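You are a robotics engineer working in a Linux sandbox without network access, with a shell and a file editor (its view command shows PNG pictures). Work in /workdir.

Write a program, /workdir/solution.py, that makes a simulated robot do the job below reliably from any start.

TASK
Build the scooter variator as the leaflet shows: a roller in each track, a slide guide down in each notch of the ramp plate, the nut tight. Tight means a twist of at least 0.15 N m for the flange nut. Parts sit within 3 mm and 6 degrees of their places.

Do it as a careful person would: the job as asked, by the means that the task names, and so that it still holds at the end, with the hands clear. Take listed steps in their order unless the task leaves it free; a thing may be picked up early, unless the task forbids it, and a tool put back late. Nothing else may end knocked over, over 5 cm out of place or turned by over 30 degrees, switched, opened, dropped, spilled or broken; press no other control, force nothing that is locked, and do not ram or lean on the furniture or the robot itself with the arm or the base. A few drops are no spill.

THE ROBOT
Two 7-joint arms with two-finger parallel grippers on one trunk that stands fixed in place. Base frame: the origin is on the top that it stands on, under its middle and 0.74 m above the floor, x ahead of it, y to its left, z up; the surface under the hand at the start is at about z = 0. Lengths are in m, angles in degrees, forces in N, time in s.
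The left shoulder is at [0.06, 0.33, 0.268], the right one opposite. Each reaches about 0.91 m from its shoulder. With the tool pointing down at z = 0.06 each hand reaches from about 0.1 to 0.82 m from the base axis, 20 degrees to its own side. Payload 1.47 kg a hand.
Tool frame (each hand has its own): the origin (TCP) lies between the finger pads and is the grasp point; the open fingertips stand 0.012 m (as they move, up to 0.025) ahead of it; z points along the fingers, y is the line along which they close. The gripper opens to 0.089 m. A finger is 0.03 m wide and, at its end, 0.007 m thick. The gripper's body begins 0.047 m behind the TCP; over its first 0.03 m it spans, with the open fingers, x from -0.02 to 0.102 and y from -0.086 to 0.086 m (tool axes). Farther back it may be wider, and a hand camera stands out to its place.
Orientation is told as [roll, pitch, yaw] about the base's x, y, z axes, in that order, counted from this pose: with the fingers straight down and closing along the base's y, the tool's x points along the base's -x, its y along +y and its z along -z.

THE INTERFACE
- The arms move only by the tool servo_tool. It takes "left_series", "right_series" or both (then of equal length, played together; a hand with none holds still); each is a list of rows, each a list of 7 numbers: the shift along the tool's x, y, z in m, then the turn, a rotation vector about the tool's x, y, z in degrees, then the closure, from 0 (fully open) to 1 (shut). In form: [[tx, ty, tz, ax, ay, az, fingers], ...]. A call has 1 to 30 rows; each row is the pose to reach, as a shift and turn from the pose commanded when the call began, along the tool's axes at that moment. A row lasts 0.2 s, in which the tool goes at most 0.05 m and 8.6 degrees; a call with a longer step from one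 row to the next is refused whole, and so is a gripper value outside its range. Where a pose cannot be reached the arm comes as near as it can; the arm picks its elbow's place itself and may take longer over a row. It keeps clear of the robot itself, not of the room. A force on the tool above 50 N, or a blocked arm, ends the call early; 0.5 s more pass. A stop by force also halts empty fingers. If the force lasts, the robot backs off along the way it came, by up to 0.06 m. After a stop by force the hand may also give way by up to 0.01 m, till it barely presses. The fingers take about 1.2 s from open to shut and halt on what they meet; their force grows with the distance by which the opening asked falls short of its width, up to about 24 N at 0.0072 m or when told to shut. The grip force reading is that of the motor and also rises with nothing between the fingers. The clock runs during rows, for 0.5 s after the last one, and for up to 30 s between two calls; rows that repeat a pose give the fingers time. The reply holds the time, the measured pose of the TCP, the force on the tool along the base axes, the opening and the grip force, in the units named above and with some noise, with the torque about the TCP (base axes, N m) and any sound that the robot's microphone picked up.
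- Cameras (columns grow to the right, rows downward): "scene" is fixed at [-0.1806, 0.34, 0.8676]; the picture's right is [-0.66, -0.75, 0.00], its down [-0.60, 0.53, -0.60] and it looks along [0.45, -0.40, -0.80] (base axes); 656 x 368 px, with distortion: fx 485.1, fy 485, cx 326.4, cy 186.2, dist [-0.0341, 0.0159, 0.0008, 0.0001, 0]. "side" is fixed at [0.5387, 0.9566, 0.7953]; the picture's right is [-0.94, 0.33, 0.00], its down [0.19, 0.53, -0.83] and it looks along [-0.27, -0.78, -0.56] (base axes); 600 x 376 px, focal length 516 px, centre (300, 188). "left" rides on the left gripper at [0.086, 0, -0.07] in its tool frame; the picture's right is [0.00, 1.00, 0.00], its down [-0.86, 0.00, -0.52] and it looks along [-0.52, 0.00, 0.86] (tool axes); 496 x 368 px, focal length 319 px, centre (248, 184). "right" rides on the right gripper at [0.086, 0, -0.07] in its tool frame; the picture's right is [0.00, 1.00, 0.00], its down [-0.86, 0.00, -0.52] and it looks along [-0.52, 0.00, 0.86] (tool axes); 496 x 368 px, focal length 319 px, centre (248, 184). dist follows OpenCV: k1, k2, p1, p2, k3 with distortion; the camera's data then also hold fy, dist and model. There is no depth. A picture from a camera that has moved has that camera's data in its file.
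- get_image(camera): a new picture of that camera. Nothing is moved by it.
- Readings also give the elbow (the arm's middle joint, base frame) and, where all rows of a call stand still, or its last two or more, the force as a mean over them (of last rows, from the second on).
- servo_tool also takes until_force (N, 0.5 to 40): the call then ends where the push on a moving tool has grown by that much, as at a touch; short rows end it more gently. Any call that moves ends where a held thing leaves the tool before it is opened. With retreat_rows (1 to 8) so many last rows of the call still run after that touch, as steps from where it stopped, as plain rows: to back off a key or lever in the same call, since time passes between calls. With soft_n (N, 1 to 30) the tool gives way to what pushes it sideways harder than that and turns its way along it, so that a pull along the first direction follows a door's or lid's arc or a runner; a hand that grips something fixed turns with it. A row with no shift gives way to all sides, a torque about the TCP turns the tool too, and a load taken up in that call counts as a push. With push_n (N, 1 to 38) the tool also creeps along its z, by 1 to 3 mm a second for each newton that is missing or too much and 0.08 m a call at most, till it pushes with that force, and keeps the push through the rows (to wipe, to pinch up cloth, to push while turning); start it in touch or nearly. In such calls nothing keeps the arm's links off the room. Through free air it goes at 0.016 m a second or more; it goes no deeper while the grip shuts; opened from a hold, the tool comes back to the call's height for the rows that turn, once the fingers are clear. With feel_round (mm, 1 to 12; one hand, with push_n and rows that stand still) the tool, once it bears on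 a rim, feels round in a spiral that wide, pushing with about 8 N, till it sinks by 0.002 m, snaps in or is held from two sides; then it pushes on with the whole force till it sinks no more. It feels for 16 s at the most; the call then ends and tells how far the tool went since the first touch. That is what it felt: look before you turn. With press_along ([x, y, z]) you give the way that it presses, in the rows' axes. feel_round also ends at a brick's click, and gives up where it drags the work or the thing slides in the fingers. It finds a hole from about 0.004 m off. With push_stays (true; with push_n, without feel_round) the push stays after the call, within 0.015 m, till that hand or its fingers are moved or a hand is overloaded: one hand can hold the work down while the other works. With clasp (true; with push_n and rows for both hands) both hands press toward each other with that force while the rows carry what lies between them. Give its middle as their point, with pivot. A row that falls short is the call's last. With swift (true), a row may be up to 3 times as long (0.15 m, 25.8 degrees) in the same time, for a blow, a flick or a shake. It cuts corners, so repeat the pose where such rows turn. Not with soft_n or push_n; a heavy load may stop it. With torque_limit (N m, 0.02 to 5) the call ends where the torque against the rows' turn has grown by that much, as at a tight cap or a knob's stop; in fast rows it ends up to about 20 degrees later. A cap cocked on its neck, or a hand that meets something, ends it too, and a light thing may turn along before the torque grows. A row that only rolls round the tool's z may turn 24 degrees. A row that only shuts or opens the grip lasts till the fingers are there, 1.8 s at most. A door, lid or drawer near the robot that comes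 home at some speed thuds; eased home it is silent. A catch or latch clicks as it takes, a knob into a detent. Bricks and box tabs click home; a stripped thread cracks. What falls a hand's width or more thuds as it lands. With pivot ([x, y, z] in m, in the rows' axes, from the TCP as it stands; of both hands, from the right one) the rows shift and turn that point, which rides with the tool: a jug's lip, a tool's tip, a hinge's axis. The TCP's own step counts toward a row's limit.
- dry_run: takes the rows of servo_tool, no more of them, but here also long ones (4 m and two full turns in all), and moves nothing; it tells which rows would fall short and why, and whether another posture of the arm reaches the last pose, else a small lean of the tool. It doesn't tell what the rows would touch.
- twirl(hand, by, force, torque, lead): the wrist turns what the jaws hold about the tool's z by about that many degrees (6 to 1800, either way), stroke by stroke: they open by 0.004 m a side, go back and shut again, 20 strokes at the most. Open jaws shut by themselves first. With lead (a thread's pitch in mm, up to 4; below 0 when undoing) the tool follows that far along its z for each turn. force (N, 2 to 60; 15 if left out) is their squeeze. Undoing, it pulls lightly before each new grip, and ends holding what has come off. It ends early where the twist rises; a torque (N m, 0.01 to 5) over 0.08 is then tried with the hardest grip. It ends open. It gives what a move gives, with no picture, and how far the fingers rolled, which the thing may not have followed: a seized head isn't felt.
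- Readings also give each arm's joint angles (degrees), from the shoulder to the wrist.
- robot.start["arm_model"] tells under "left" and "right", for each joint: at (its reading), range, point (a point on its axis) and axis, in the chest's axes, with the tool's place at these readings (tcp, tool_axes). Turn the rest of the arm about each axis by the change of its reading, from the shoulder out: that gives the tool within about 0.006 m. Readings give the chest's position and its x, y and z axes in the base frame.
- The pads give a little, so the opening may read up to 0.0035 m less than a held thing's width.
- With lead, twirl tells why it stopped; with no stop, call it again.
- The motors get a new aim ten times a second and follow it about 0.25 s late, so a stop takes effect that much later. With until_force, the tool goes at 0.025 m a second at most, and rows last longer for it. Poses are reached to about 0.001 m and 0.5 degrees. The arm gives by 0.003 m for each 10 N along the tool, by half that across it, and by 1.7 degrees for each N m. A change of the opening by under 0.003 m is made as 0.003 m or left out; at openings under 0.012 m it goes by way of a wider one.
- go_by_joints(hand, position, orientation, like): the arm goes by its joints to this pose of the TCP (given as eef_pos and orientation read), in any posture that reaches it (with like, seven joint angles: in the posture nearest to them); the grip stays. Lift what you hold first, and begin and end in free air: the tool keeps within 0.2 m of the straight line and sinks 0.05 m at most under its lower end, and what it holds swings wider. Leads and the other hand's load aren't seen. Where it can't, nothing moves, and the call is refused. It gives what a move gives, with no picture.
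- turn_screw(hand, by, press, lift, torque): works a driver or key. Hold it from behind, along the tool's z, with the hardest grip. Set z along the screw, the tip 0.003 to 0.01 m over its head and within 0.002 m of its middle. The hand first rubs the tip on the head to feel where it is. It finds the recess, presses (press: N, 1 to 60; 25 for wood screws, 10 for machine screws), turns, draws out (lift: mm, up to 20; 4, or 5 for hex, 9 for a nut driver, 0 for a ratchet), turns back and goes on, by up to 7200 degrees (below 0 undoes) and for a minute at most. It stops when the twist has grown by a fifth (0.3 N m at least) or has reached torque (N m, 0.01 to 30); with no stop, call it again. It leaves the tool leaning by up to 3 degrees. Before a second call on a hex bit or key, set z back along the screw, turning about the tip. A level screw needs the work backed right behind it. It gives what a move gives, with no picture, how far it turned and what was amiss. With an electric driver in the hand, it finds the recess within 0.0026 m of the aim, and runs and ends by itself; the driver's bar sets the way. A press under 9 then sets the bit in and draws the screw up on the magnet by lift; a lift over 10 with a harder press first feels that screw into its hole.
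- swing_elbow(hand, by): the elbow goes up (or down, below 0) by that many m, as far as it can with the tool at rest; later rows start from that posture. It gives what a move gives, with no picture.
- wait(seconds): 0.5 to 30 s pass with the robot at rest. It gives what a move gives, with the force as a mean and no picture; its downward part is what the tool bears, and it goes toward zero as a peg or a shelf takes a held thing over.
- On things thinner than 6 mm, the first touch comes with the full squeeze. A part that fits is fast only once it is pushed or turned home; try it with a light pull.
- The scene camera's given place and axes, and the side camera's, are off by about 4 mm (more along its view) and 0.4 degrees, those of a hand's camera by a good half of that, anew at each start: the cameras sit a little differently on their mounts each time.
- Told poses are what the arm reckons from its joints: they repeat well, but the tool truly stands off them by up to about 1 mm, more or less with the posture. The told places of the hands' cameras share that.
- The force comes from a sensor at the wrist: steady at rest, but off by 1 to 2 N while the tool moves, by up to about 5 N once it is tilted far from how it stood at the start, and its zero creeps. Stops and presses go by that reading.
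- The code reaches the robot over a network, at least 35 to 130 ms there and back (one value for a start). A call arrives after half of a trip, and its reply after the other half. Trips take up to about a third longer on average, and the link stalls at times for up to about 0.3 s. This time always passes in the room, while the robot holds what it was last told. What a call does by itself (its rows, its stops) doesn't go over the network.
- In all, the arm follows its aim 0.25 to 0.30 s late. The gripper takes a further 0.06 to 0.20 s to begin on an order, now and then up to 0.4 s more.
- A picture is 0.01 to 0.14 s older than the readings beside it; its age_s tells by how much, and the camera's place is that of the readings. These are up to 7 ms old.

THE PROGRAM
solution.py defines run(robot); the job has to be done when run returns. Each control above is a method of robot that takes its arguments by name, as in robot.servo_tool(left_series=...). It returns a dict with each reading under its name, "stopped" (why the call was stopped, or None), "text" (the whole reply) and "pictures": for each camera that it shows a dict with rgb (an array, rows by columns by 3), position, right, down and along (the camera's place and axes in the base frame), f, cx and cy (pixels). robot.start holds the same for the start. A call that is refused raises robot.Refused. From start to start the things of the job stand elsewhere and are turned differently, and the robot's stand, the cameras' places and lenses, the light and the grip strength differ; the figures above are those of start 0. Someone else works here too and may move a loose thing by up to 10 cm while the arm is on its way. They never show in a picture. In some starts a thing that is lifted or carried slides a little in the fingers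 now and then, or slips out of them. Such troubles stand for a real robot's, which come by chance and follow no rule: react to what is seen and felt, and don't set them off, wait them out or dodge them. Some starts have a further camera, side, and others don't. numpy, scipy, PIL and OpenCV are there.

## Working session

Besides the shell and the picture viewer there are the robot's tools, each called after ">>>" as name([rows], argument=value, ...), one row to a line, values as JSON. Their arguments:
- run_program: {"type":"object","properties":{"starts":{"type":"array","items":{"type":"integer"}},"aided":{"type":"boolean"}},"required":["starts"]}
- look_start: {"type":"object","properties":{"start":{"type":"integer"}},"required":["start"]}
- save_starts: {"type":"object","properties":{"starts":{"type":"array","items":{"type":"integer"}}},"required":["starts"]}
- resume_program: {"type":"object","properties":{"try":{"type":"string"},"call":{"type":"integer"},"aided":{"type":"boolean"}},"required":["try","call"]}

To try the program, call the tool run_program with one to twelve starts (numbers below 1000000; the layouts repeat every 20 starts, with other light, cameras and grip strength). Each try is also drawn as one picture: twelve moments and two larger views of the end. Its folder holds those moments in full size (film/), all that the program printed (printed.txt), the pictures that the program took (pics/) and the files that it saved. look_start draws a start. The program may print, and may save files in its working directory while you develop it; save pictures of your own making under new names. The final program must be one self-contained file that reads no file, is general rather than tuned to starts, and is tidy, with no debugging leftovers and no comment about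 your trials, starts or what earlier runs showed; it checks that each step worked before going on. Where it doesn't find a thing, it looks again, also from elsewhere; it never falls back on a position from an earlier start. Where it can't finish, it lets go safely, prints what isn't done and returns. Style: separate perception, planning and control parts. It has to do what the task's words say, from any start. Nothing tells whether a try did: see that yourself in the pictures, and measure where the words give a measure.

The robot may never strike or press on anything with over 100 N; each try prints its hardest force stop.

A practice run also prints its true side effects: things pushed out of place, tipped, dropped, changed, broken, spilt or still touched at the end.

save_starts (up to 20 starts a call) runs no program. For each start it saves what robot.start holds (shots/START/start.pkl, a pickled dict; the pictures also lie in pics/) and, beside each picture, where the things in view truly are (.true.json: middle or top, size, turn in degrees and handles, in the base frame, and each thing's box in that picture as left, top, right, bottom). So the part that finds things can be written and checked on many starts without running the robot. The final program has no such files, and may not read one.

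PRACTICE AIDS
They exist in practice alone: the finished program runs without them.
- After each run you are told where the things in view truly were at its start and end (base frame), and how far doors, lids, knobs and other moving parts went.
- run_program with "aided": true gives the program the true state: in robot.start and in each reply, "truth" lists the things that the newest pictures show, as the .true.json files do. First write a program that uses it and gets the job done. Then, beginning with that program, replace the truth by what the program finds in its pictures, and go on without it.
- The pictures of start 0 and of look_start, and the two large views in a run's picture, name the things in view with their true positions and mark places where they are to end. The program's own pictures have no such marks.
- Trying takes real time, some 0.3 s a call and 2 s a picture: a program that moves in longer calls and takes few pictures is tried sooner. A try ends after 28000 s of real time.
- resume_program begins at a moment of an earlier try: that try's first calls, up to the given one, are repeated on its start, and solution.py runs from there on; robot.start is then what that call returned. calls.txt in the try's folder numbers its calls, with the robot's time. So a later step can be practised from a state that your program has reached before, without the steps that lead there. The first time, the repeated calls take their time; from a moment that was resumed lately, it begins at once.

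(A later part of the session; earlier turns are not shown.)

```bash
cd /workdir && wc -l dev/src/*.py && cat dev/mk.sh && cat dev/src/8_job.py
```

```text
  196 dev/src/1_base.py
  102 dev/src/2_models.py
  189 dev/src/3_fit.py
  245 dev/src/4_find.py
  184 dev/src/5_bench.py
  382 dev/src/6_plan.py
  170 dev/src/7_arm.py
  345 dev/src/8_job.py
 1813 total
#!/bin/bash
cd /workdir; cat dev/src/[1-9]*.py > solution.py
[ "$1" = final ] || cat dev/shim.py dev/hook.py $1 >> solution.py
python3 -c "import solution" && wc -l solution.py


@dataclass
class WayIn:
    """How a part goes down into its seat."""
    entry: float   # height of its underside as it starts
    lowest: float  # height of the fingertips at the end
    force: float   # that ends the way down before
    slack: float   # how far over its seat it may be let go


WAYS_IN = {SLEEVE: WayIn(0.079, 0.046, 6, 0.022), ROLLER: WayIn(0.061, 0.0485, 8, 0.009),
           PLATE: WayIn(0.079, 0.053, 6, 0.0015), GUIDE: WayIn(0.061, 0.0555, 10, 0.004),
           NUT: WayIn(0.079, 0.070, 4, 0.0095)}
NUT_TORQUE, NUT_LEAD = 0.3, 1.25
PATIENCE = 10  # setbacks in a row, with no part built in between

# (x, y, z, yaw) of the left hand as it looks over the table; the right hand mirrors them.
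LOOKOUTS = ([(0.33, 0.32, 0.32, 90), (0.33, 0.14, 0.32, 0), (0.31, 0.22, 0.32, -145), (0.33, 0.36, 0.32, -110)],
            [(0.30, 0.42, 0.32, 150), (0.28, 0.10, 0.30, 60), (0.33, 0.10, 0.32, -50), (0.36, 0.30, 0.32, -20),
             (0.26, 0.50, 0.32, 175)])


class Job:
    """The steps of the leaflet."""

    def __init__(self, robot):
        self.arms = [Arm(robot, hand, lambda: self.bench.obstacles()) for hand in ("left", "right")]
        self.arms[0].partner, self.arms[1].partner = self.arms[::-1]
        self.bench = Bench([arm.chain.shoulder for arm in self.arms])
        self.pulley = {}  # as each arm sees it
        self.stock_known, self.setbacks = False, 0
        self.troubles = (Setback, robot.Refused, ValueError, IndexError)  # the last two from pictures that show nothing

    def run(self):
        while self.bench.next_kind() and self.setbacks < PATIENCE:
            try:
                if self.stock_known:
                    self.build(self.bench.next_kind())
                    self.setbacks = 0
                    for arm in self.arms:
                        arm.shunned.clear()
                else:
                    self.take_stock()
                    self.stock_known = True
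            except self.troubles as trouble:
                print(f"Setback: {trouble}.")
                self.stock_known, self.setbacks = False, self.setbacks + 1
                for arm in self.arms:
                    arm.shun_errand()

    def end(self):
        """Lets go, takes the hands clear, and tells what is left to do."""
        for step, arm in itertools.product((self.empty_hand, Arm.let_go, Arm.park), self.arms):
            try:
                step(arm)
            except self.troubles as trouble:
                print(f"Trouble in clearing the {arm.hand} hand: {trouble}.")
        missing = [f"{len(self.bench.open_seats(kind))} x {kind.name}" for kind in KINDS if self.bench.open_seats(kind)]
        print(f"Not done: {', '.join(missing)}." if missing else "The variator is built and its nut is tight.")

    # ---- looking about ----

    def take_stock(self):
        """Finds out anew where everything is."""
        for arm in self.arms:
            self.empty_hand(arm)
        wide = {arm: self.look_over_table(arm) for arm in self.arms}
        if len(self.pulley) < 2:
            self.calibrate(wide)
            self.bench.map_table(sum(wide.values(), []))
            return
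        arm, kind = self.arms[self.setbacks % 2], self.bench.next_kind()
        close = self.look_into_pulley(arm, 4)
        self.bench.check_seats(close, self.pulley[arm], GUIDE if kind is NUT else kind)
        if kind is GUIDE and len(self.bench.open_seats(GUIDE)) == len(GUIDE.seats):
            self.bench.check_seats(close, self.pulley[arm], PLATE)
        self.bench.map_table(sum(wide.values(), []))
        self.bench.search_pulley(close, self.pulley[arm], self.bench.next_kind())

    def look_over_table(self, arm):
        """Wide views; after a setback that comes back, from more places."""
        side, views = arm.chain.side, []
        for x, y, z, yaw in sum(LOOKOUTS[:1 + (self.setbacks > 1)], []):
            lookout = Pose.tool(x, side * y, z, side * yaw)
            if arm.planner.posture([lookout], arm.hand_balls())[0] > 0.005 and not arm.shuns(lookout):
                arm.bring(lookout)
                arm.fingers(FULL_OPENING)
                views.append(arm.look())
        return views

    def look_into_pulley(self, arm, count):
        """Close views from so many of the pulley's four sides, beginning with the nearest."""
        centre = self.bench.pulley.p
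        facing = azimuth(centre - arm.chain.shoulder) + 180
        turnings, views = [-135, -45, 45, 135], []
        if wrap(arm.aim.yaw - facing) > 0:
            turnings.reverse()
        if count == 2 and abs(wrap(arm.aim.yaw - facing)) < 90:
            turnings = turnings[1:]
        for turning in turnings[:count]:
            arm.bring(Pose.tool(*centre[:2], 0.135, facing + turning))
            views.append(arm.look())
        return views

    def calibrate(self, wide):
        """Finds the pulley in the wide views, then measures it and each camera's seat on its hand from close by."""
        everything = sum(wide.values(), [])
        pulley, score = find_pulley(everything)
        if score < 0.22:
            raise Setback("the pulley isn't in sight")
        self.bench.pulley = pulley
        self.bench.map_walls(everything)
        for arm in self.arms:
            views = self.look_into_pulley(arm, 4)
            pulley, score, mount = calibrate(views, self.bench.pulley)
            if score < 0.38:
                raise Setback("the pulley doesn't show clearly")
            arm.mount = mount
            self.pulley[arm] = self.bench.pulley = face_ribs(views, pulley)
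            for view in wide[arm]:
                view.camera = view.told @ mount

    def seats(self, arm, kind):
        return {i: self.pulley[arm] @ kind.seats[i] for i in self.bench.open_seats(kind)}

    # ---- taking a part ----

    def fetch(self, kind):
        """Gets a part of this kind into a hand, the right way up.  Returns the arm."""
        parts = [part for part in self.bench.loose if part.kind is kind]
        if not parts:
            self.bench.doubted.clear()
            raise Setback(f"no {kind.name} is in sight")
        part = max(parts, key=lambda part: part.score + self.bench.in_pulley(part.pose.p))
        self.bench.loose.remove(part)
        for _ in range(6):
            part, grasp = self.examine(part)
            if grasp:
                self.take(grasp, part)
                grasp.arm.held = as_seated(grasp.arm.pose, Part(kind, grasp.arm.pose @ grasp.arm.held.pose))
                return grasp.arm
            grasp = plan_turn(self.arms, part, self.bench.obstacles())
            if grasp is None:
                raise Setback(f"no hand can take the {kind.name}")
            self.hover(grasp, part)
            self.take(grasp, part)
            part = self.set_aside(grasp.arm, grasp.turning)
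        raise Setback(f"the {kind.name} won't stand the right way up")

    def examine(self, part):
        """Looks at the part from close by, till two views agree on it.

        Returns it as seen, and a grasp with the hand just over it or None.
        """
        kind, views, yaws, misses = part.kind, [], [], 0
        hiding = [post(self.bench.pulley.p, 0.056, 0.06)]
        self.bench.doubted.append(part)
        for _ in range(7):
            grasp = plan_grasp(self.arms, part, {arm: self.seats(arm, kind) for arm in self.arms}, hiding)
            if len(views) > 1 and (grasp is None or is_over(grasp)):
                self.bench.doubted.pop()
                return part, grasp
            if grasp and views:
                arm = grasp.arm
                self.hover(grasp, part)
            else:
                plan = (plan_look([grasp.arm], part, hiding, yaws + [grasp.tool.yaw]) if grasp
                        else plan_look(self.arms, part, hiding, yaws))
                if plan is None:
                    raise Setback(f"no hand gets near the {kind.name}")
                arm, tool, joints = plan
                arm.bring(tool, joints)
                arm.fingers(kind.width + 2 * FINGER_PLAY)
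            view, floor = arm.look(self.bench.assembly(self.pulley[arm])), self.bench.floor(kind, part.pose.p)
            yaws.append(arm.aim.yaw)
            found = identify(views[:1] + [view], kind, part.pose.p, floor)
            seen = settle(view, found, floor)
            faint = kind is SLEEVE or self.bench.in_pulley(seen.pose.p)
            if min(found.score, seen.score) > (0.25 if faint else 0.35):
                part, views = seen, views + [view]
            elif misses:
                raise Setback(f"the {kind.name} isn't where it was seen")
            else:
                views, misses = [], 1
        raise Setback(f"the {kind.name} doesn't look the same twice")

    def hover(self, grasp, part):
        """Brings the open fingers just over the part."""
        arm = grasp.arm
        arm.bring(carry_pose(grasp.tool, in_hand(grasp.tool, part)), grasp.joints)
        arm.fingers(grasp.width + 2 * grasp.play)
        if arm.move(over(grasp, part, 0.02), until_force=8):
            raise Setback(f"something is in the way over the {part.kind.name}")

    def straddle(self, grasp, part):
        """From just over the part: brings the open fingers down on both sides of it."""
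        arm = grasp.arm
        arm.fingers(grasp.width + 2 * grasp.play)
        arm.move(over(grasp, part, 0.007))
        if arm.move(grasp.tool, until_force=6) and arm.pose.p[2] > grasp.tool.p[2] + 0.003:
            raise Setback(f"the fingers met something by the {part.kind.name}")

    def take(self, grasp, part):
        """From just over the part: grips it and lifts it."""
        arm, tool, kind = grasp.arm, grasp.tool, part.kind
        self.straddle(grasp, part)
        arm.fingers(0)
        least = 0.82 * grasp.width if grasp.to_build else 0.7 * min(grasp.width, kind.width)
        if not least < arm.width < grasp.width + 0.0035:
            arm.fingers(grasp.width + 2 * grasp.play)
            raise Setback(f"the fingers missed the {kind.name}")
        arm.held = in_hand(arm.pose, part)
        arm.held.pose.p[1] = in_hand(tool, part).pose.p[1]
        arm.held = refit_held(arm.look(self.bench.assembly(self.pulley[arm])), arm.held, arm.pose, lifted=False)
        if arm.move(arm.aim.raised(0.02), until_force=15) and arm.width > 0.005:
            arm.release(0.01)
            raise Setback(f"the {kind.name} is stuck")
        arm.move(carry_pose(arm.aim, arm.held))
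        arm.check_hold()

    def set_aside(self, arm, turning=0.0):
        """Lays what the hand holds on a free spot of the table, turned by so much about the closing line."""
        held = arm.held
        plan = plan_set_down(arm, held, arm.aim.R @ turn(turning, "y"), self.bench.free_spots(arm.aim.p))
        if plan is None:
            raise Setback(f"there is no room to put the {held.kind.name} down")
        tool, joints = plan
        arm.bring(carry_pose(tool, held), joints)
        arm.move(tool.raised(0.02))
        arm.move(tool, until_force=4)
        arm.check_hold()
        part = Part(held.kind, arm.pose @ held.pose)
        arm.release(0.01)
        return part

    def empty_hand(self, arm):
        if arm.held and arm.width > 0.005:
            arm.rise(carry_pose(arm.aim, arm.held).p[2])
            self.set_aside(arm)
        arm.held = None

    # ---- building it in ----

    def build(self, kind):
        """Puts one part of this kind in its place, and makes sure of it."""
        arm, index = (self.reach_unfinished(), 0) if self.bench.unfinished else self.put_in(kind)
        if kind is PLATE:
            self.square(arm)
        if kind is NUT:
            self.tighten(arm)
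        arm.release()
        completes_set = len(kind.seats) > 1 and self.bench.open_seats(kind) == [index]
        views = self.look_into_pulley(arm, 4 if completes_set else 2)
        if not self.bench.check_seats(views, self.pulley[arm], kind, None if completes_set else [index]):
            raise Setback(f"a {kind.name} doesn't sit in its place")

    def put_in(self, kind):
        """Fetches a part and lowers it into a seat.  Returns the arm that holds it there, and the seat's index."""
        arm = self.fetch(kind)
        seating = plan_seat(arm, arm.held, self.seats(arm, kind))
        if seating is None:
            raise Setback(f"the {kind.name} can't be brought to its place")
        self.lower(arm, seating)
        return arm, seating.index

    def reach_unfinished(self):
        """Brings open fingers round the part that is on the shaft already.  Returns their arm."""
        part, self.bench.unfinished = self.bench.unfinished, None
        grasp = plan_grasp(self.arms, part, {arm: self.seats(arm, part.kind) for arm in self.arms}, [TABLE])
        if grasp is None:
            raise Setback(f"no hand can take the {part.kind.name} on the shaft")
        self.hover(grasp, part)
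        self.straddle(grasp, part)
        return grasp.arm

    def lower(self, arm, seating):
        """Brings the held part over its seat and down into it."""
        kind, way = arm.held.kind, WAYS_IN[arm.held.kind]
        tool = seating.pose @ arm.held.pose.inverse()
        bottom = way.lowest + finger_reach(kind.width)

        def is_down():
            arm.check_hold()
            return (arm.pose @ arm.held.pose).p[2] < seating.pose.p[2] + way.slack

        for spiral in (2, 3, 4):
            arm.travel(carry_pose(tool, arm.held, max(CARRY_HEIGHT, way.entry + 0.02)), seating.joints)
            arm.move(carry_pose(tool, arm.held, way.entry + 0.008))
            arm.check_hold()
            tool = self.line_up(arm, seating.pose)
            arm.move(carry_pose(tool, arm.held, way.entry), until_force=8)
            arm.true_up(tool)
            stop = arm.move(arm.aim.at_height(bottom), 0.002, way.force)
            if is_down() or not stop:
                return
            arm.feel_round(spiral)
            if is_down():
                arm.rise(bottom)
                return
            arm.rise(carry_pose(arm.aim, arm.held).p[2])
        raise Setback(f"the {kind.name} doesn't go down into its place")

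    def line_up(self, arm, seat):
        """The tool pose that puts the held part in the seat, by one picture that shows both."""
        view, kind = arm.look(), arm.held.kind
        held = arm.held = refit_held(view, arm.held, arm.pose, lifted=True)
        view = view.behind([(kind.shape, arm.pose @ held.pose)])
        sideways = 0.001 * np.eye(3)[:2]
        built = self.bench.assembly(self.pulley[arm])[1:]
        pulley = refine([view.behind(built)], PULLEY, self.pulley[arm], freedoms(sideways, [0.1 * UP]))[0]
        if kind is GUIDE:
            nominal = pulley @ PLATE.seats[0]
            plate = refine([view.behind([(PULLEY, pulley)])], PLATE.shape, nominal, freedoms(sideways, [2 * UP]))[0]
            pulley = Pose.level(*plate.p[:2], 0, pulley.yaw + np.clip(wrap(plate.yaw - nominal.yaw), -1, 1))
        return pulley @ self.pulley[arm].inverse() @ seat @ held.pose.inverse()

    def square(self, arm):
        """Turns the plate on the shaft till each rib stands in the middle of its notch."""
        seat = self.pulley[arm] @ PLATE.seats[0]
        arm.fingers(0)
        for _ in range(3):
            plate = refit_seated([arm.look(self.bench.assembly(self.pulley[arm]))], PLATE, seat)
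            askew = wrap(plate.pose.yaw - seat.yaw)
            if abs(askew) < 0.6 or plate.score < 0.27:
                return
            arm.move(Pose(arm.aim.p, turn(-askew) @ arm.aim.R))

    def tighten(self, arm):
        """Runs the nut down the shaft till the twist has risen to its tightening torque."""
        arm.held = None
        for _ in range(5):
            stop = arm.twirl(1080, NUT_TORQUE, NUT_LEAD)
            if stop and "torque asked" in stop:
                return
        arm.release()
        raise Setback("the nut doesn't come tight")


def run(robot):
    job = Job(robot)
    try:
        job.run()
    finally:
        job.end()
```

```bash
cd /workdir && cat dev/src/4_find.py
```

```text
class Overhead:
    """What a set of views shows, as maps from above."""

    def __init__(self, views, x_range, y_range, step=0.002):
        self.views, self.step = views, step
        self.unhidden = [~view.cover(view.blocks) for view in views]
        self.xs, self.ys = np.arange(*x_range, step), np.arange(*y_range, step)

    def share(self, colour, z):
        """For each cell at height z, the share of the views that show this colour there."""
        total = 0.0
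        for view, unhidden in zip(self.views, self.unhidden):
            layers = np.dstack([view.colours[colour] & unhidden, unhidden]).astype(np.float32)
            total += cv2.remap(layers, view.project(self.cells(z)).astype(np.float32), None, cv2.INTER_LINEAR)
        return total[..., 0] / np.maximum(total[..., 1], 1)

    def room(self, obstacles):
        """For each cell of the table, the distance to the nearest of the obstacles."""
        return np.array([distances(obstacles, row) for row in self.cells(0.0)])

    def cells(self, z):
        return np.stack(np.meshgrid(self.xs, self.ys, [z], indexing="ij"), -1)[:, :, 0]

    def points(self, cells):
        return np.c_[self.xs[cells[:, 0]], self.ys[cells[:, 1]]]

    def patches(self, colour, radius, z):
        """(score, middle) of round patches of the colour that stand alone."""
        size = int(2 * radius / self.step)
        reach = np.hypot(*np.mgrid[-size:size + 1, -size:size + 1]) * self.step / radius
        inside, around = reach <= 1, (reach > 1.4) & (reach <= 2)
        response = cv2.filter2D(self.share(colour, z), -1, inside / inside.sum() - around / around.sum())
        peaks = np.argwhere((response > 0.15) & (response == ndimage.maximum_filter(response, 2 * size + 1)))
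        return [(float(response[i, j]), np.array([self.xs[i], self.ys[j], z])) for i, j in peaks]


def largest(mask):
    labels, _ = ndimage.label(mask)
    return mask & (labels == np.bincount(labels[mask], minlength=1).argmax())


@dataclass(eq=False)
class Part:
    kind: Kind
    pose: Pose
    score: float = 1.0

    @property
    def points(self):
        return self.pose.outward(self.kind.shape.points)

    @property
    def up(self):
        """The direction that is to point up in its seat."""
        if self.kind is ROLLER:
            return unit(UP - self.pose.R[:, 2] * self.pose.R[2, 2] + 1e-6 * self.pose.R[:, 0])
        return max((self.pose.R @ up for up in self.kind.ups), key=itemgetter(2))

    @property
    def lean(self):
        return angle_between(self.up, UP)

    def blocks(self):
        """Obstacles that cover it."""
        for bottom, top, corners, *_ in self.kind.shape.prisms:
            points = self.pose.outward(np.vstack([np.c_[corners, np.full(len(corners), z)] for z in (bottom, top)]))
            sides = ring(1.0, 12, azimuth(max(self.pose.R.T, key=lambda axis: np.hypot(*axis[:2]))))
            yield bounded(np.c_[sides, np.zeros(12), (points[:, :2] @ sides.T).max(0)], points[:, 2].max())


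def likeness(views, kind, pose):
    """How well the kind's colour fills its outline at this pose, and no more than that."""
    inside, around = [[0.0]], [[0.0]]
    for view in views:
        distance = np.linalg.norm(pose.p - view.camera.p)
        steps = np.linspace(-1.4, 1.4, 25) * kind.shape.radius * view.focal / distance
        pixels = view.project(pose.p) + np.array(list(itertools.product(steps, steps)))
        rays = view.rays(pixels)
        depth = view.depth(rays, [(kind.shape, pose)])
        covered = np.isfinite(depth)
        near, wider = (ndimage.binary_dilation(covered.reshape(25, 25), iterations=n).ravel() for n in (1, 3))
        seen = view.shows(pixels) & (view.depth(rays, view.blocks) > np.minimum(depth, distance))
        for chosen, samples in ((covered, inside), (wider & ~near, around)):
            columns, rows = pixels[chosen & seen].round().astype(int).T
            coloured = view.colours[kind.colour][rows, columns]
            samples.append(coloured[coloured | ~view.colours["glare"][rows, columns]])
    return float(np.concatenate(inside).mean() - np.concatenate(around).mean())


def opacity(views, kind, pose):
    """How surely the known edges are gone that a part at this pose would hide."""
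    shown = [[0.5]]
    for view in views:
        for block_shape, block_pose in view.blocks:
            points, pixels, normals = view.edges(block_shape, block_pose)
            hidden = ~view.sees(points, [(kind.shape, pose)])
            if hidden.any():
                shown.append(clarity(view.contrast(pixels[hidden, None], normals[hidden]))[:, 0])
    return float(1 - np.concatenate(shown).mean() / 0.75)


def fitted(views, kind, pose, twists, floor=None):
    """The part that fits best near the pose, scored by its edges, its face and how it rests on the floor."""
    pose, score, _ = refine(views, kind.shape, pose, twists)
    blends_in = kind is SLEEVE and floor is not None and floor > 0.03  # its colour is that of the pulley
    score *= np.sqrt(np.clip((opacity if blends_in else likeness)(views, kind, pose), 0.1, 1))
    if floor is not None:
        score /= 1 + (max(abs(pose.p[2] - kind.underside(pose.R) - floor) - 0.003, 0) / 0.02) ** 2
    return Part(kind, pose, float(score))


def triangulate(views, shape, pose, reach):
    """Seeks the shape in each view alone.  Returns the pose where the lines of sight meet, and a score."""
    matrix, vector, scores = 0.02 * np.outer(UP, UP), 0.02 * pose.p[2] * UP, []
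    for view in views:
        found, score = sweep([view], shape, pose, reach)
        sight = unit(found.p - view.camera.p)
        across = score * (np.eye(3) - np.outer(sight, sight))
        matrix, vector = matrix + across, vector + across @ found.p
        scores.append(score)
    return Pose(np.linalg.solve(matrix + 1e-6 * np.eye(3), vector + 1e-6 * pose.p), pose.R), np.mean(scores)


def locate(views, kind, point, floor, reach=0.01, step=15):
    """The loose part near the point, lying in whatever way matches the views best."""
    probes = point + np.c_[ring(0.3 * kind.shape.radius, 4), [0.01] * 4]
    views = [view for view in views if view.sees(probes).any()] or views[-1:]
    twists = ON_TABLE if len(views) == 1 else np.vstack([ON_TABLE, freedoms([0.002 * UP], 4 * np.eye(3)[:2])])
    options = []
    for axes, period in kind.rests:
        middle = np.r_[point[:2], floor + kind.underside(axes)]
        options += [triangulate(views, kind.shape, Pose(middle, turn(yaw) @ axes), reach)
                    for yaw in np.arange(0, period or 1, min(step, 0.2 / kind.shape.radius))]
    likeliest = sorted(options, key=second)[-8:]
    return max((fitted(views, kind, pose, twists, floor) for pose, _ in likeliest), key=by_score)


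def leaning_round(pose, lean, count):
    """The pose, leant by this angle toward so many sides."""
    return [pose.moved(np.r_[0, 0, 0, np.radians(lean) * side, 0]) for side in ring(1.0, count)]


def locate_leaning(views, level, floor):
    """A part that leans on something, from the pose in which it would lie level; it takes two or more views."""
    kind = level.kind
    poses = leaning_round(level.pose, 12, 8) + leaning_round(level.pose, 24, 12) + leaning_round(level.pose, 38, 12)
    for axes, period in kind.rests:
        for yaw in range(0, period or 1, 30):
            poses += leaning_round(Pose(level.pose.p, turn(yaw) @ axes), 25, 6)
    poses = [pose.at_height(floor + kind.underside(pose.R)) for pose in poses]
    for reach, spread in ((0.01, 9), (0.003, 0)):
        options = sorted((triangulate(views, kind.shape, pose, reach) for pose in poses), key=second)[-8:]
        poses = [pose for pose, _ in options]
        poses += [leant for pose in poses for leant in leaning_round(pose, spread, 6) if spread]
    parts = sorted((fitted(views, kind, pose, ANYHOW, floor) for pose in poses), key=by_score)
    return max((fitted(views, kind, part.pose, ANYHOW, floor) for part in parts[-3:]), key=by_score)


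def identify(views, kind, point, floor):
    """The part near the point in close views: lying level, unless it clearly leans."""
    level = locate(views, kind, point, floor)
    if len(views) < 2 or level.score > 0.5:
        return level
    leaning = locate_leaning(views, level, floor)
    return leaning if leaning.score > 1.15 * level.score else level


def settle(view, part, floor):
    """A part that stands about right is taken to stand level, and is placed by this view alone."""
    pose = part.pose
    if part.lean < (8 if part.kind is not PLATE else 2):
        pose = Pose(pose.p, swing(part.up, UP) @ pose.R)
        resting = floor + part.kind.underside(pose.R)
        pose = pose.at_height(resting if abs(pose.p[2] - resting) < 0.003 else pose.p[2])
    return fitted([view], part.kind, pose, ON_TABLE, floor)


def calibrate(views, pulley):
    """From views all round the pulley: its pose, the fit's score and the camera's true seat on the hand."""
    anywhere = freedoms(0.01 * np.eye(3), [UP])
    seen = [refine([view], PULLEY, sweep([view], PULLEY, pulley, 0.016)[0], anywhere, (4, 3, 2, 1.5))[0].p
            for view in views]
    pulley = Pose(np.mean(seen, 0) * [1, 1, 0], pulley.R)
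    mount = Pose(np.median([(pulley.p - p) @ view.told.R for p, view in zip(seen, views)], 0), np.eye(3))
    for view in views:
        view.camera = view.told @ mount
    return refine(views, PULLEY, pulley, ON_TABLE, (4, 3, 2, 1.5, 1, 1), mount)


def refit_held(view, held, tool, lifted):
    """The held part as the hand's camera sees it.

    While it stands, only its place between the pads is in doubt; once lifted, how far it has slid down.
    """
    (x, y, z), shape, pose = tool.R.T, held.kind.shape, tool @ held.pose
    way, reach = (UP, 0.005) if lifted else (x, 0.004)
    aside, twists = 0.0003 / reach * y, freedoms([0.003 * way, 0.0001 * x, 0.00005 * y], [0.1 * z])
    tilts, spins = [0], []
    if held.kind is PLATE:  # large enough to show all of its pose
        aside, tilts = (0.5 * x, range(-9, 10, 3)) if lifted else (aside, tilts)
        twists, spins = freedoms([0.003 * way, 0.002 * x, 0.0001 * y], [5 * z, 2 * y * lifted]), range(-14, 15, 2)

    def best(starts):
        return max((refine([view], shape, start, twists)[:2] for start in starts), key=second)

    tilted = [pose.moved(np.r_[0, 0, 0, np.radians(tilt) * y]) for tilt in tilts]
    pose, score = best(sweep([view], shape, start, reach, np.array([way, aside]))[0] for start in tilted)
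    if spins:
        pose, score = best(pose @ Pose.level(0, 0, 0, spin) for spin in spins)
    return Part(held.kind, tool.inverse() @ pose, score)


def refit_seated(views, kind, seat):
    """The part that shows at or near this place."""
    yaws = {NUT: range(0, 60, 15), PLATE: range(-6, 7, 2)}.get(kind, [0])
    starts = [sweep(views, kind.shape, Pose(seat.p, turn(yaw) @ seat.R), 0.002)[0] for yaw in yaws]
    twists = freedoms(np.diag([0.001, 0.001, 0.0005]), np.diag([1, 1, 3]))
    return max((fitted(views, kind, pose, twists) for pose in starts), key=by_score)


def on_shaft(views, kind, seat):
    """The plate or the nut, if it shows on the shaft, however it is turned or far from tight; or None."""
    rises = (0, 0.0025, 0.005, 0.007) if kind is NUT else (0,)
    part = max((refit_seated(views, kind, seat.raised(rise)) for rise in rises), key=by_score)
    return part if part.score > 0.25 and flat_distance(part.pose.p, seat.p) < 0.002 and part.lean < 8 else None


def bronze_share(views, seat):
    """How much of the bush's bronze shows where the sleeve's upper end belongs."""
    end = seat.outward(np.c_[ring(0.0098), np.full(32, 0.0207)])
    shown = [[1.0]]
    for view in views:
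        columns, rows = view.project(end[view.sees(end)]).round().astype(int).T
        shown.append(view.colours["warm"][rows, columns])
    return np.concatenate(shown).mean()


def is_seated(views, kind, seat):
    """Whether the views show a part of this kind sitting well in this place."""
    part = refit_seated(views, kind, seat)
    shows = bronze_share(views, seat) < 0.3 and part.score > 0.1 if kind is SLEEVE else part.score > 0.27
    askew = kind is PLATE and abs(wrap(part.pose.yaw - seat.yaw)) > 1.5
    return shows and not askew and part.lean < 5 and np.linalg.norm(part.pose.p - seat.p) < 0.0025
```

```bash
cd /workdir && cat dev/src/5_bench.py; cat tmp/q1.py
```

```text
def find_pulley(views):
    """The pulley's pose, by its red base; which side of the base is which stays open."""
    above = Overhead(views, (0.1, 0.65), (-0.5, 0.5))
    red = cv2.blur(np.minimum(3 * above.share("red", 0.008), 1), (74, 74))
    x, y = above.points(np.array([np.unravel_index(red.argmax(), red.shape)]))[0]
    pose = max((sweep(views, BASE, Pose.level(x, y, 0, yaw), 0.012) for yaw in range(-45, 45, 3)), key=second)[0]
    return max((refine(views, PULLEY, pose @ Pose.level(0, 0, 0, yaw), ON_TABLE)[:2] for yaw in (0, 90)), key=second)


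def face_ribs(views, pulley):
    """Of the pulley's pose and the one turned half round, that whose ribs show in the views."""
    poses = [pulley @ Pose.level(0, 0, 0, yaw) for yaw in (0, 180)]
    return max(poses, key=lambda pose: refine(views, RIB_SET, pose, freedoms([0.0002 * UP]), (1,))[1])


def leaflet_edge(border):
    """The right and left end of the longest straight stretch of these points that is no wider than the leaflet."""
    xs, ys = border[np.argsort(border[:, 1])].T
    stretches = []
    for slope, i in itertools.product(np.arange(-0.5, 0.51, 0.02), range(0, len(ys), 7)):
        on_line = np.flatnonzero(abs(xs - xs[i] - slope * (ys - ys[i])) < 0.007)
        stops = np.searchsorted(ys[on_line], ys[on_line] + LEAFLET_WIDTH + 0.01)
        begin = np.argmax(stops - np.arange(len(stops)))
        stretches.append(on_line[begin:stops[begin]])
    best = max(stretches, key=len)
    ends = ys[best[[0, -1]]]
    return np.c_[np.polyval(np.polyfit(ys[best], xs[best], 1), ends), ends]


def wedge(right, left, slope):
    """A leaflet as an obstacle: it leans back at this slope from the line between these two points on the table."""
    yaw = azimuth(np.subtract(left, right))
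    along, face = heading(yaw), turn(yaw - 90) @ turn(-slope, "y") @ UP
    return bounded([[*face, face[:2] @ right], [*UP, LEAFLET_TOP],
                    [*along, along[:2] @ left + 0.012], [*-along, 0.012 - along[:2] @ right]])


class Bench:
    """What is known of the table: the pulley, the loose parts, the built-in ones and what is in the way."""

    MAST = [post(np.zeros(2), 0.055, 0.08), block(rectangle(-0.09, 0.075, -0.027, 0.028), 0.108),
            block(rectangle(-0.2, 0.015, -0.02, 0.02), 1.0)]

    UNSEEN_WALLS = [bounded([0, side, 0, -0.51]) for side in (1, -1)]  # to keep within till the real ones are seen

    PULLEY_PARTS = [(rectangle(-0.074, 0.074, -0.074, 0.074), 0.010), (ring(0.063, 16), 0.031),
                    (ring(0.052, 16), 0.044), (ring(0.007, 8), 0.077),
                    *((rim, 0.056) for rim in repeated(rectangle(0.0505, 0.054, -0.0095, 0.0095), range(0, 360, 20))),
                    *((rib, 0.059) for rib in repeated(rectangle(0.043, 0.051, -0.0013, 0.0013), RIBS))]

    def __init__(self, feet):
        self.feet = feet
        self.fixed, self.board, self.pulley = self.MAST + self.UNSEEN_WALLS, None, None
        self.loose, self.built = [], {}  # parts; poses in the pulley's frame by (kind, index of the seat)
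        self.doubted = []                # parts that close looks have not borne out
        self.unfinished = None           # a part on the shaft that is still to be turned

    def obstacles(self):
        found = self.fixed + [post(foot, 0.07, 0.025) for foot in self.feet]
        found += [b for part in self.loose for b in part.blocks()]
        if self.board is not None:
            found.append(block(self.board, 0.010))
        if self.pulley:
            found += [block(placed(outline, self.pulley), top) for outline, top in self.PULLEY_PARTS]
            found += [b for (kind, _), pose in self.built.items() for b in Part(kind, self.pulley @ pose).blocks()]
        return found

    def assembly(self, pulley):
        """The pulley and what is built into it, as shapes with poses."""
        return [(PULLEY, pulley)] + [(kind.shape, pulley @ pose) for (kind, _), pose in self.built.items()]

    def open_seats(self, kind):
        return [i for i in range(len(kind.seats)) if (kind, i) not in self.built]

    def next_kind(self):
        return next((kind for kind in KINDS if self.open_seats(kind)), None)

    def in_pulley(self, point):
        return flat_distance(point, self.pulley.p) < 0.056 and point[2] > 0.035

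    def floor(self, kind, point):
        """Height of what a part at this point rests on."""
        if self.in_pulley(point) and kind is PLATE:
            return 0.059 if point[2] > 0.061 else 0.050  # on the ribs, or down between them
        if self.in_pulley(point):
            return 0.053 if (PLATE, 0) in self.built else 0.044
        if self.board is not None and gap([block(self.board, 1.0)], point * [1, 1, 0], 0.0) < 0:
            return 0.006 if kind is ROLLER else 0.009
        return 0.008 * (np.abs(self.pulley.inward(point)[:2]).max() < 0.074)

    def map_walls(self, views):
        """Notes the walls and the leaflets.  Returns the map from above, and where it shows the bare table."""
        above = Overhead(views, (0.0, 0.9), (-0.8, 0.8), 0.004)
        bare = largest(ndimage.binary_opening(above.share("table", 0.0) > 0.2, np.ones((3, 3))))
        self.fixed = self.MAST + self._walls(above, bare)
        return above, bare

    def map_table(self, views):
        """Notes the walls, the board, the loose parts and whatever else stands about."""
        views = [view.behind(self.assembly(self.pulley)) for view in views]
        above, bare = self.map_walls(views)
        wood = (above.share("wood", 0.009) > 0.3) & (above.room(self.fixed) > 0)
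        wood = largest(ndimage.binary_opening(wood, np.ones((2, 2))))
        self.board = None
        if wood.sum() * above.step ** 2 > 0.004:
            self.board = hull(cv2.boxPoints(cv2.minAreaRect(above.points(np.argwhere(wood)).astype(np.float32))))
        self.loose, closer = [], Overhead(views, (-0.02, 0.76), (-0.7, 0.7))
        for kind in (PLATE, ROLLER, NUT, SLEEVE, GUIDE):
            if self.open_seats(kind):
                self.loose += self._search_table(closer, kind)[:len(self.open_seats(kind))]
        labels, count = ndimage.label(~bare & (above.room(self.obstacles()) > 0.02) & (above.xs > 0.15)[:, None])
        for cells in (np.argwhere(labels == i + 1) for i in range(count)):
            if len(cells) * above.step ** 2 > 0.001:
                self.fixed.append(block(hull(above.points(cells)), 0.08))

    def _search_table(self, above, kind):
        """Parts of this kind on the table that aren't known yet, the likeliest first."""
        found, wanted = [], len(self.open_seats(kind))
        taken = [post(self.pulley.p, 0.053, 1.0)] + [post(foot, 0.065, 1.0) for foot in self.feet]
        taken += [b for part in self.loose for b in part.blocks()]
        patches = [patch for radius, z in kind.patches for patch in above.patches(kind.colour, radius, z)]
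        for strength, point in sorted(patches, key=first, reverse=True):
            if len(found) >= wanted + (4 if sum(part.score > 0.4 for part, _ in found) >= wanted else 20):
                break
            if gap(taken, point * [1, 1, 0], 0.002) > 0 and gap(self.fixed, point, 0.002) > 0:
                floor = self.floor(kind, point * [1, 1, 0])
                part = locate(above.views, kind, point, floor, 0.005, 30)
                part.pose = part.pose.at_height(floor + kind.underside(part.pose.R))
                doubts = sum(other.kind is kind and flat_distance(other.pose.p, point) < 0.02 for other in self.doubted)
                found.append((part, strength * part.score / (1 + doubts)))
                taken.append(post(point, 0.8 * kind.shape.radius + 0.004, 1.0))
        return [part for part, merit in sorted(found, key=second, reverse=True) if merit > 0.04]

    def check_seats(self, views, pulley, kind, indices=None):
        """Notes which seats of this kind are filled, by close views.  Returns whether all that were checked are."""
        indices = indices or range(len(kind.seats))
        for index in indices:
            self.built.pop((kind, index), None)
            if is_seated([view.behind(self.assembly(pulley)) for view in views], kind, pulley @ kind.seats[index]):
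                self.built[kind, index] = kind.seats[index]
        return all((kind, index) in self.built for index in indices)

    def search_pulley(self, views, pulley, kind):
        """Notes a part of this kind that is unfinished on the shaft, or lies astray in the pulley."""
        seen = [view.behind(self.assembly(pulley)) for view in views]
        self.unfinished = on_shaft(seen, kind, pulley @ kind.seats[0]) if kind in (PLATE, NUT) else None
        on_table = sum(part.kind is kind and part.score > 0.4 for part in self.loose)
        if self.unfinished or on_table >= len(self.open_seats(kind)):
            return
        floor = self.floor(kind, pulley.p + 0.07 * UP)
        seated = [(shape, pose) for shape, pose in self.assembly(pulley) if shape is kind.shape]
        if kind is SLEEVE:
            points = [pulley.p + 0.028 * heading(angle) + 0.05 * UP for angle in range(0, 360, 30)]
        else:
            above = Overhead([view.behind(seated) for view in views], *(pulley.p[:2, None] + [-0.1, 0.1]), 0.001)
            patches = [patch for size, z in kind.patches for patch in above.patches(kind.colour, size, floor + z / 2)]
            points = [point for _, point in sorted(patches, key=first, reverse=True) if self.in_pulley(point)][:4]
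        parts = [identify(seen, kind, point, floor) for point in points]
        strays = [part for part in parts if all(np.linalg.norm(part.pose.p - pose.p) > 0.008 for _, pose in seated)]
        self.loose += [part for part in sorted(strays, key=by_score)[-1:] if part.score > 0.3]

    def free_spots(self, near):
        """Places on the bare table with room round them; first those that are near, and not close to an arm's foot."""
        spots = np.array(list(itertools.product(np.arange(0.2, 0.5, 0.025), np.arange(-0.4, 0.41, 0.025), [0.0])))
        room = np.minimum(distances(self.obstacles(), spots), 0.09)
        cramped = np.maximum(-distances([post(foot, 0.31, 1.0) for foot in self.feet], spots), 0)
        order = np.argsort(np.linalg.norm(spots - near, axis=1) + 6 * (cramped - room))
        return spots[order[room[order] > 0.055]]

    def _walls(self, above, bare):
        """The walls round the table, and the leaflets, which lean back from where the bare top ends."""
        xs, ys = above.xs[bare.sum(1) > 10], above.ys[bare.sum(0) > 10]
        found = [bounded([-1, 0, 0, -xs[-1]]), bounded([0, 1, 0, ys[0]]), bounded([0, -1, 0, -ys[-1]])]
        border = above.points(np.argwhere(bare[:-1] & ~bare[1:]))
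        right, left = leaflet_edge(border[abs(border[:, 1] - self.pulley.p[1]) < LEAFLET_WIDTH])
        found.append(wedge(right, left, LEAFLET_SLOPE))
        fronts = ndimage.grey_closing(np.where(bare, above.xs[:, None], 0).max(0), 13)
        for y in np.arange(ys[0] + 0.02, ys[-1] - 0.02, 0.02):
            front = np.median(fronts[abs(above.ys - y) < 0.027])
            if front < xs[-1] - 0.03 and not right[1] - 0.025 < y < left[1] + 0.025:
                found.append(wedge((front, y - 0.013), (front, y + 0.013), STEEPEST_SLOPE))
        return found
__name__='x'
exec(open('/workdir/dev/leafeval.py').read())
INNER=Shape(0.001,(0.030, 0.044, *track_walls()),(0.044, 0.059, *repeated(rectangle(0.043, 0.051, -0.0013, 0.0013), RIBS)))
def sets():
    for d in sorted(glob.glob('/workdir/runs/047_*')):
        A=[v for v in map(load,sorted(glob.glob(d+'/v*.pkl'))[:16]) if v.tag.startswith('look_into')]
        for h in ('left','right'): yield d[-9:]+h,[v for v in A if v.hand==h][:4]
    for d in D:
        st=pickle.load(open(f"/workdir/shots/{int(d[-3:])%20}/start.pkl",'rb'))
        fs=[f[:-4] for f in sorted(glob.glob(d+'/pics/*.png')) if '/000_' not in f][8:16]
        for h in ('left','right'):
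            eye=toolpose(st,h).inverse()@View(st['pictures'][h]).told; V=[]
            for f in fs:
                if f.endswith(h):
                    P=json.load(open(f+'.json')); P['rgb']=cv2.imread(f+'.png')[...,::-1]
                    v=View(P); v.tool=v.told@eye.inverse(); v.blocks=[(finger_shape(0.0888),v.tool)]; V.append(v)
            yield d[-9:]+h,V
if len(sys.argv)>1:
  for name,V in sets():
    c=np.mean([v.tool.p[:2] for v in V],0); out=[]
    for y0 in (0,90):
        P,s,M=calibrate(V,Pose.level(*c,0,y0))
        out.append((round(s,2),[round(refine(V,RIB_SET,P@Pose.level(0,0,0,y-y0),freedoms([0.0002*UP]),(1,))[1],2) for y in (0,90,180,270)]))
    print(name,out,flush=True)
```

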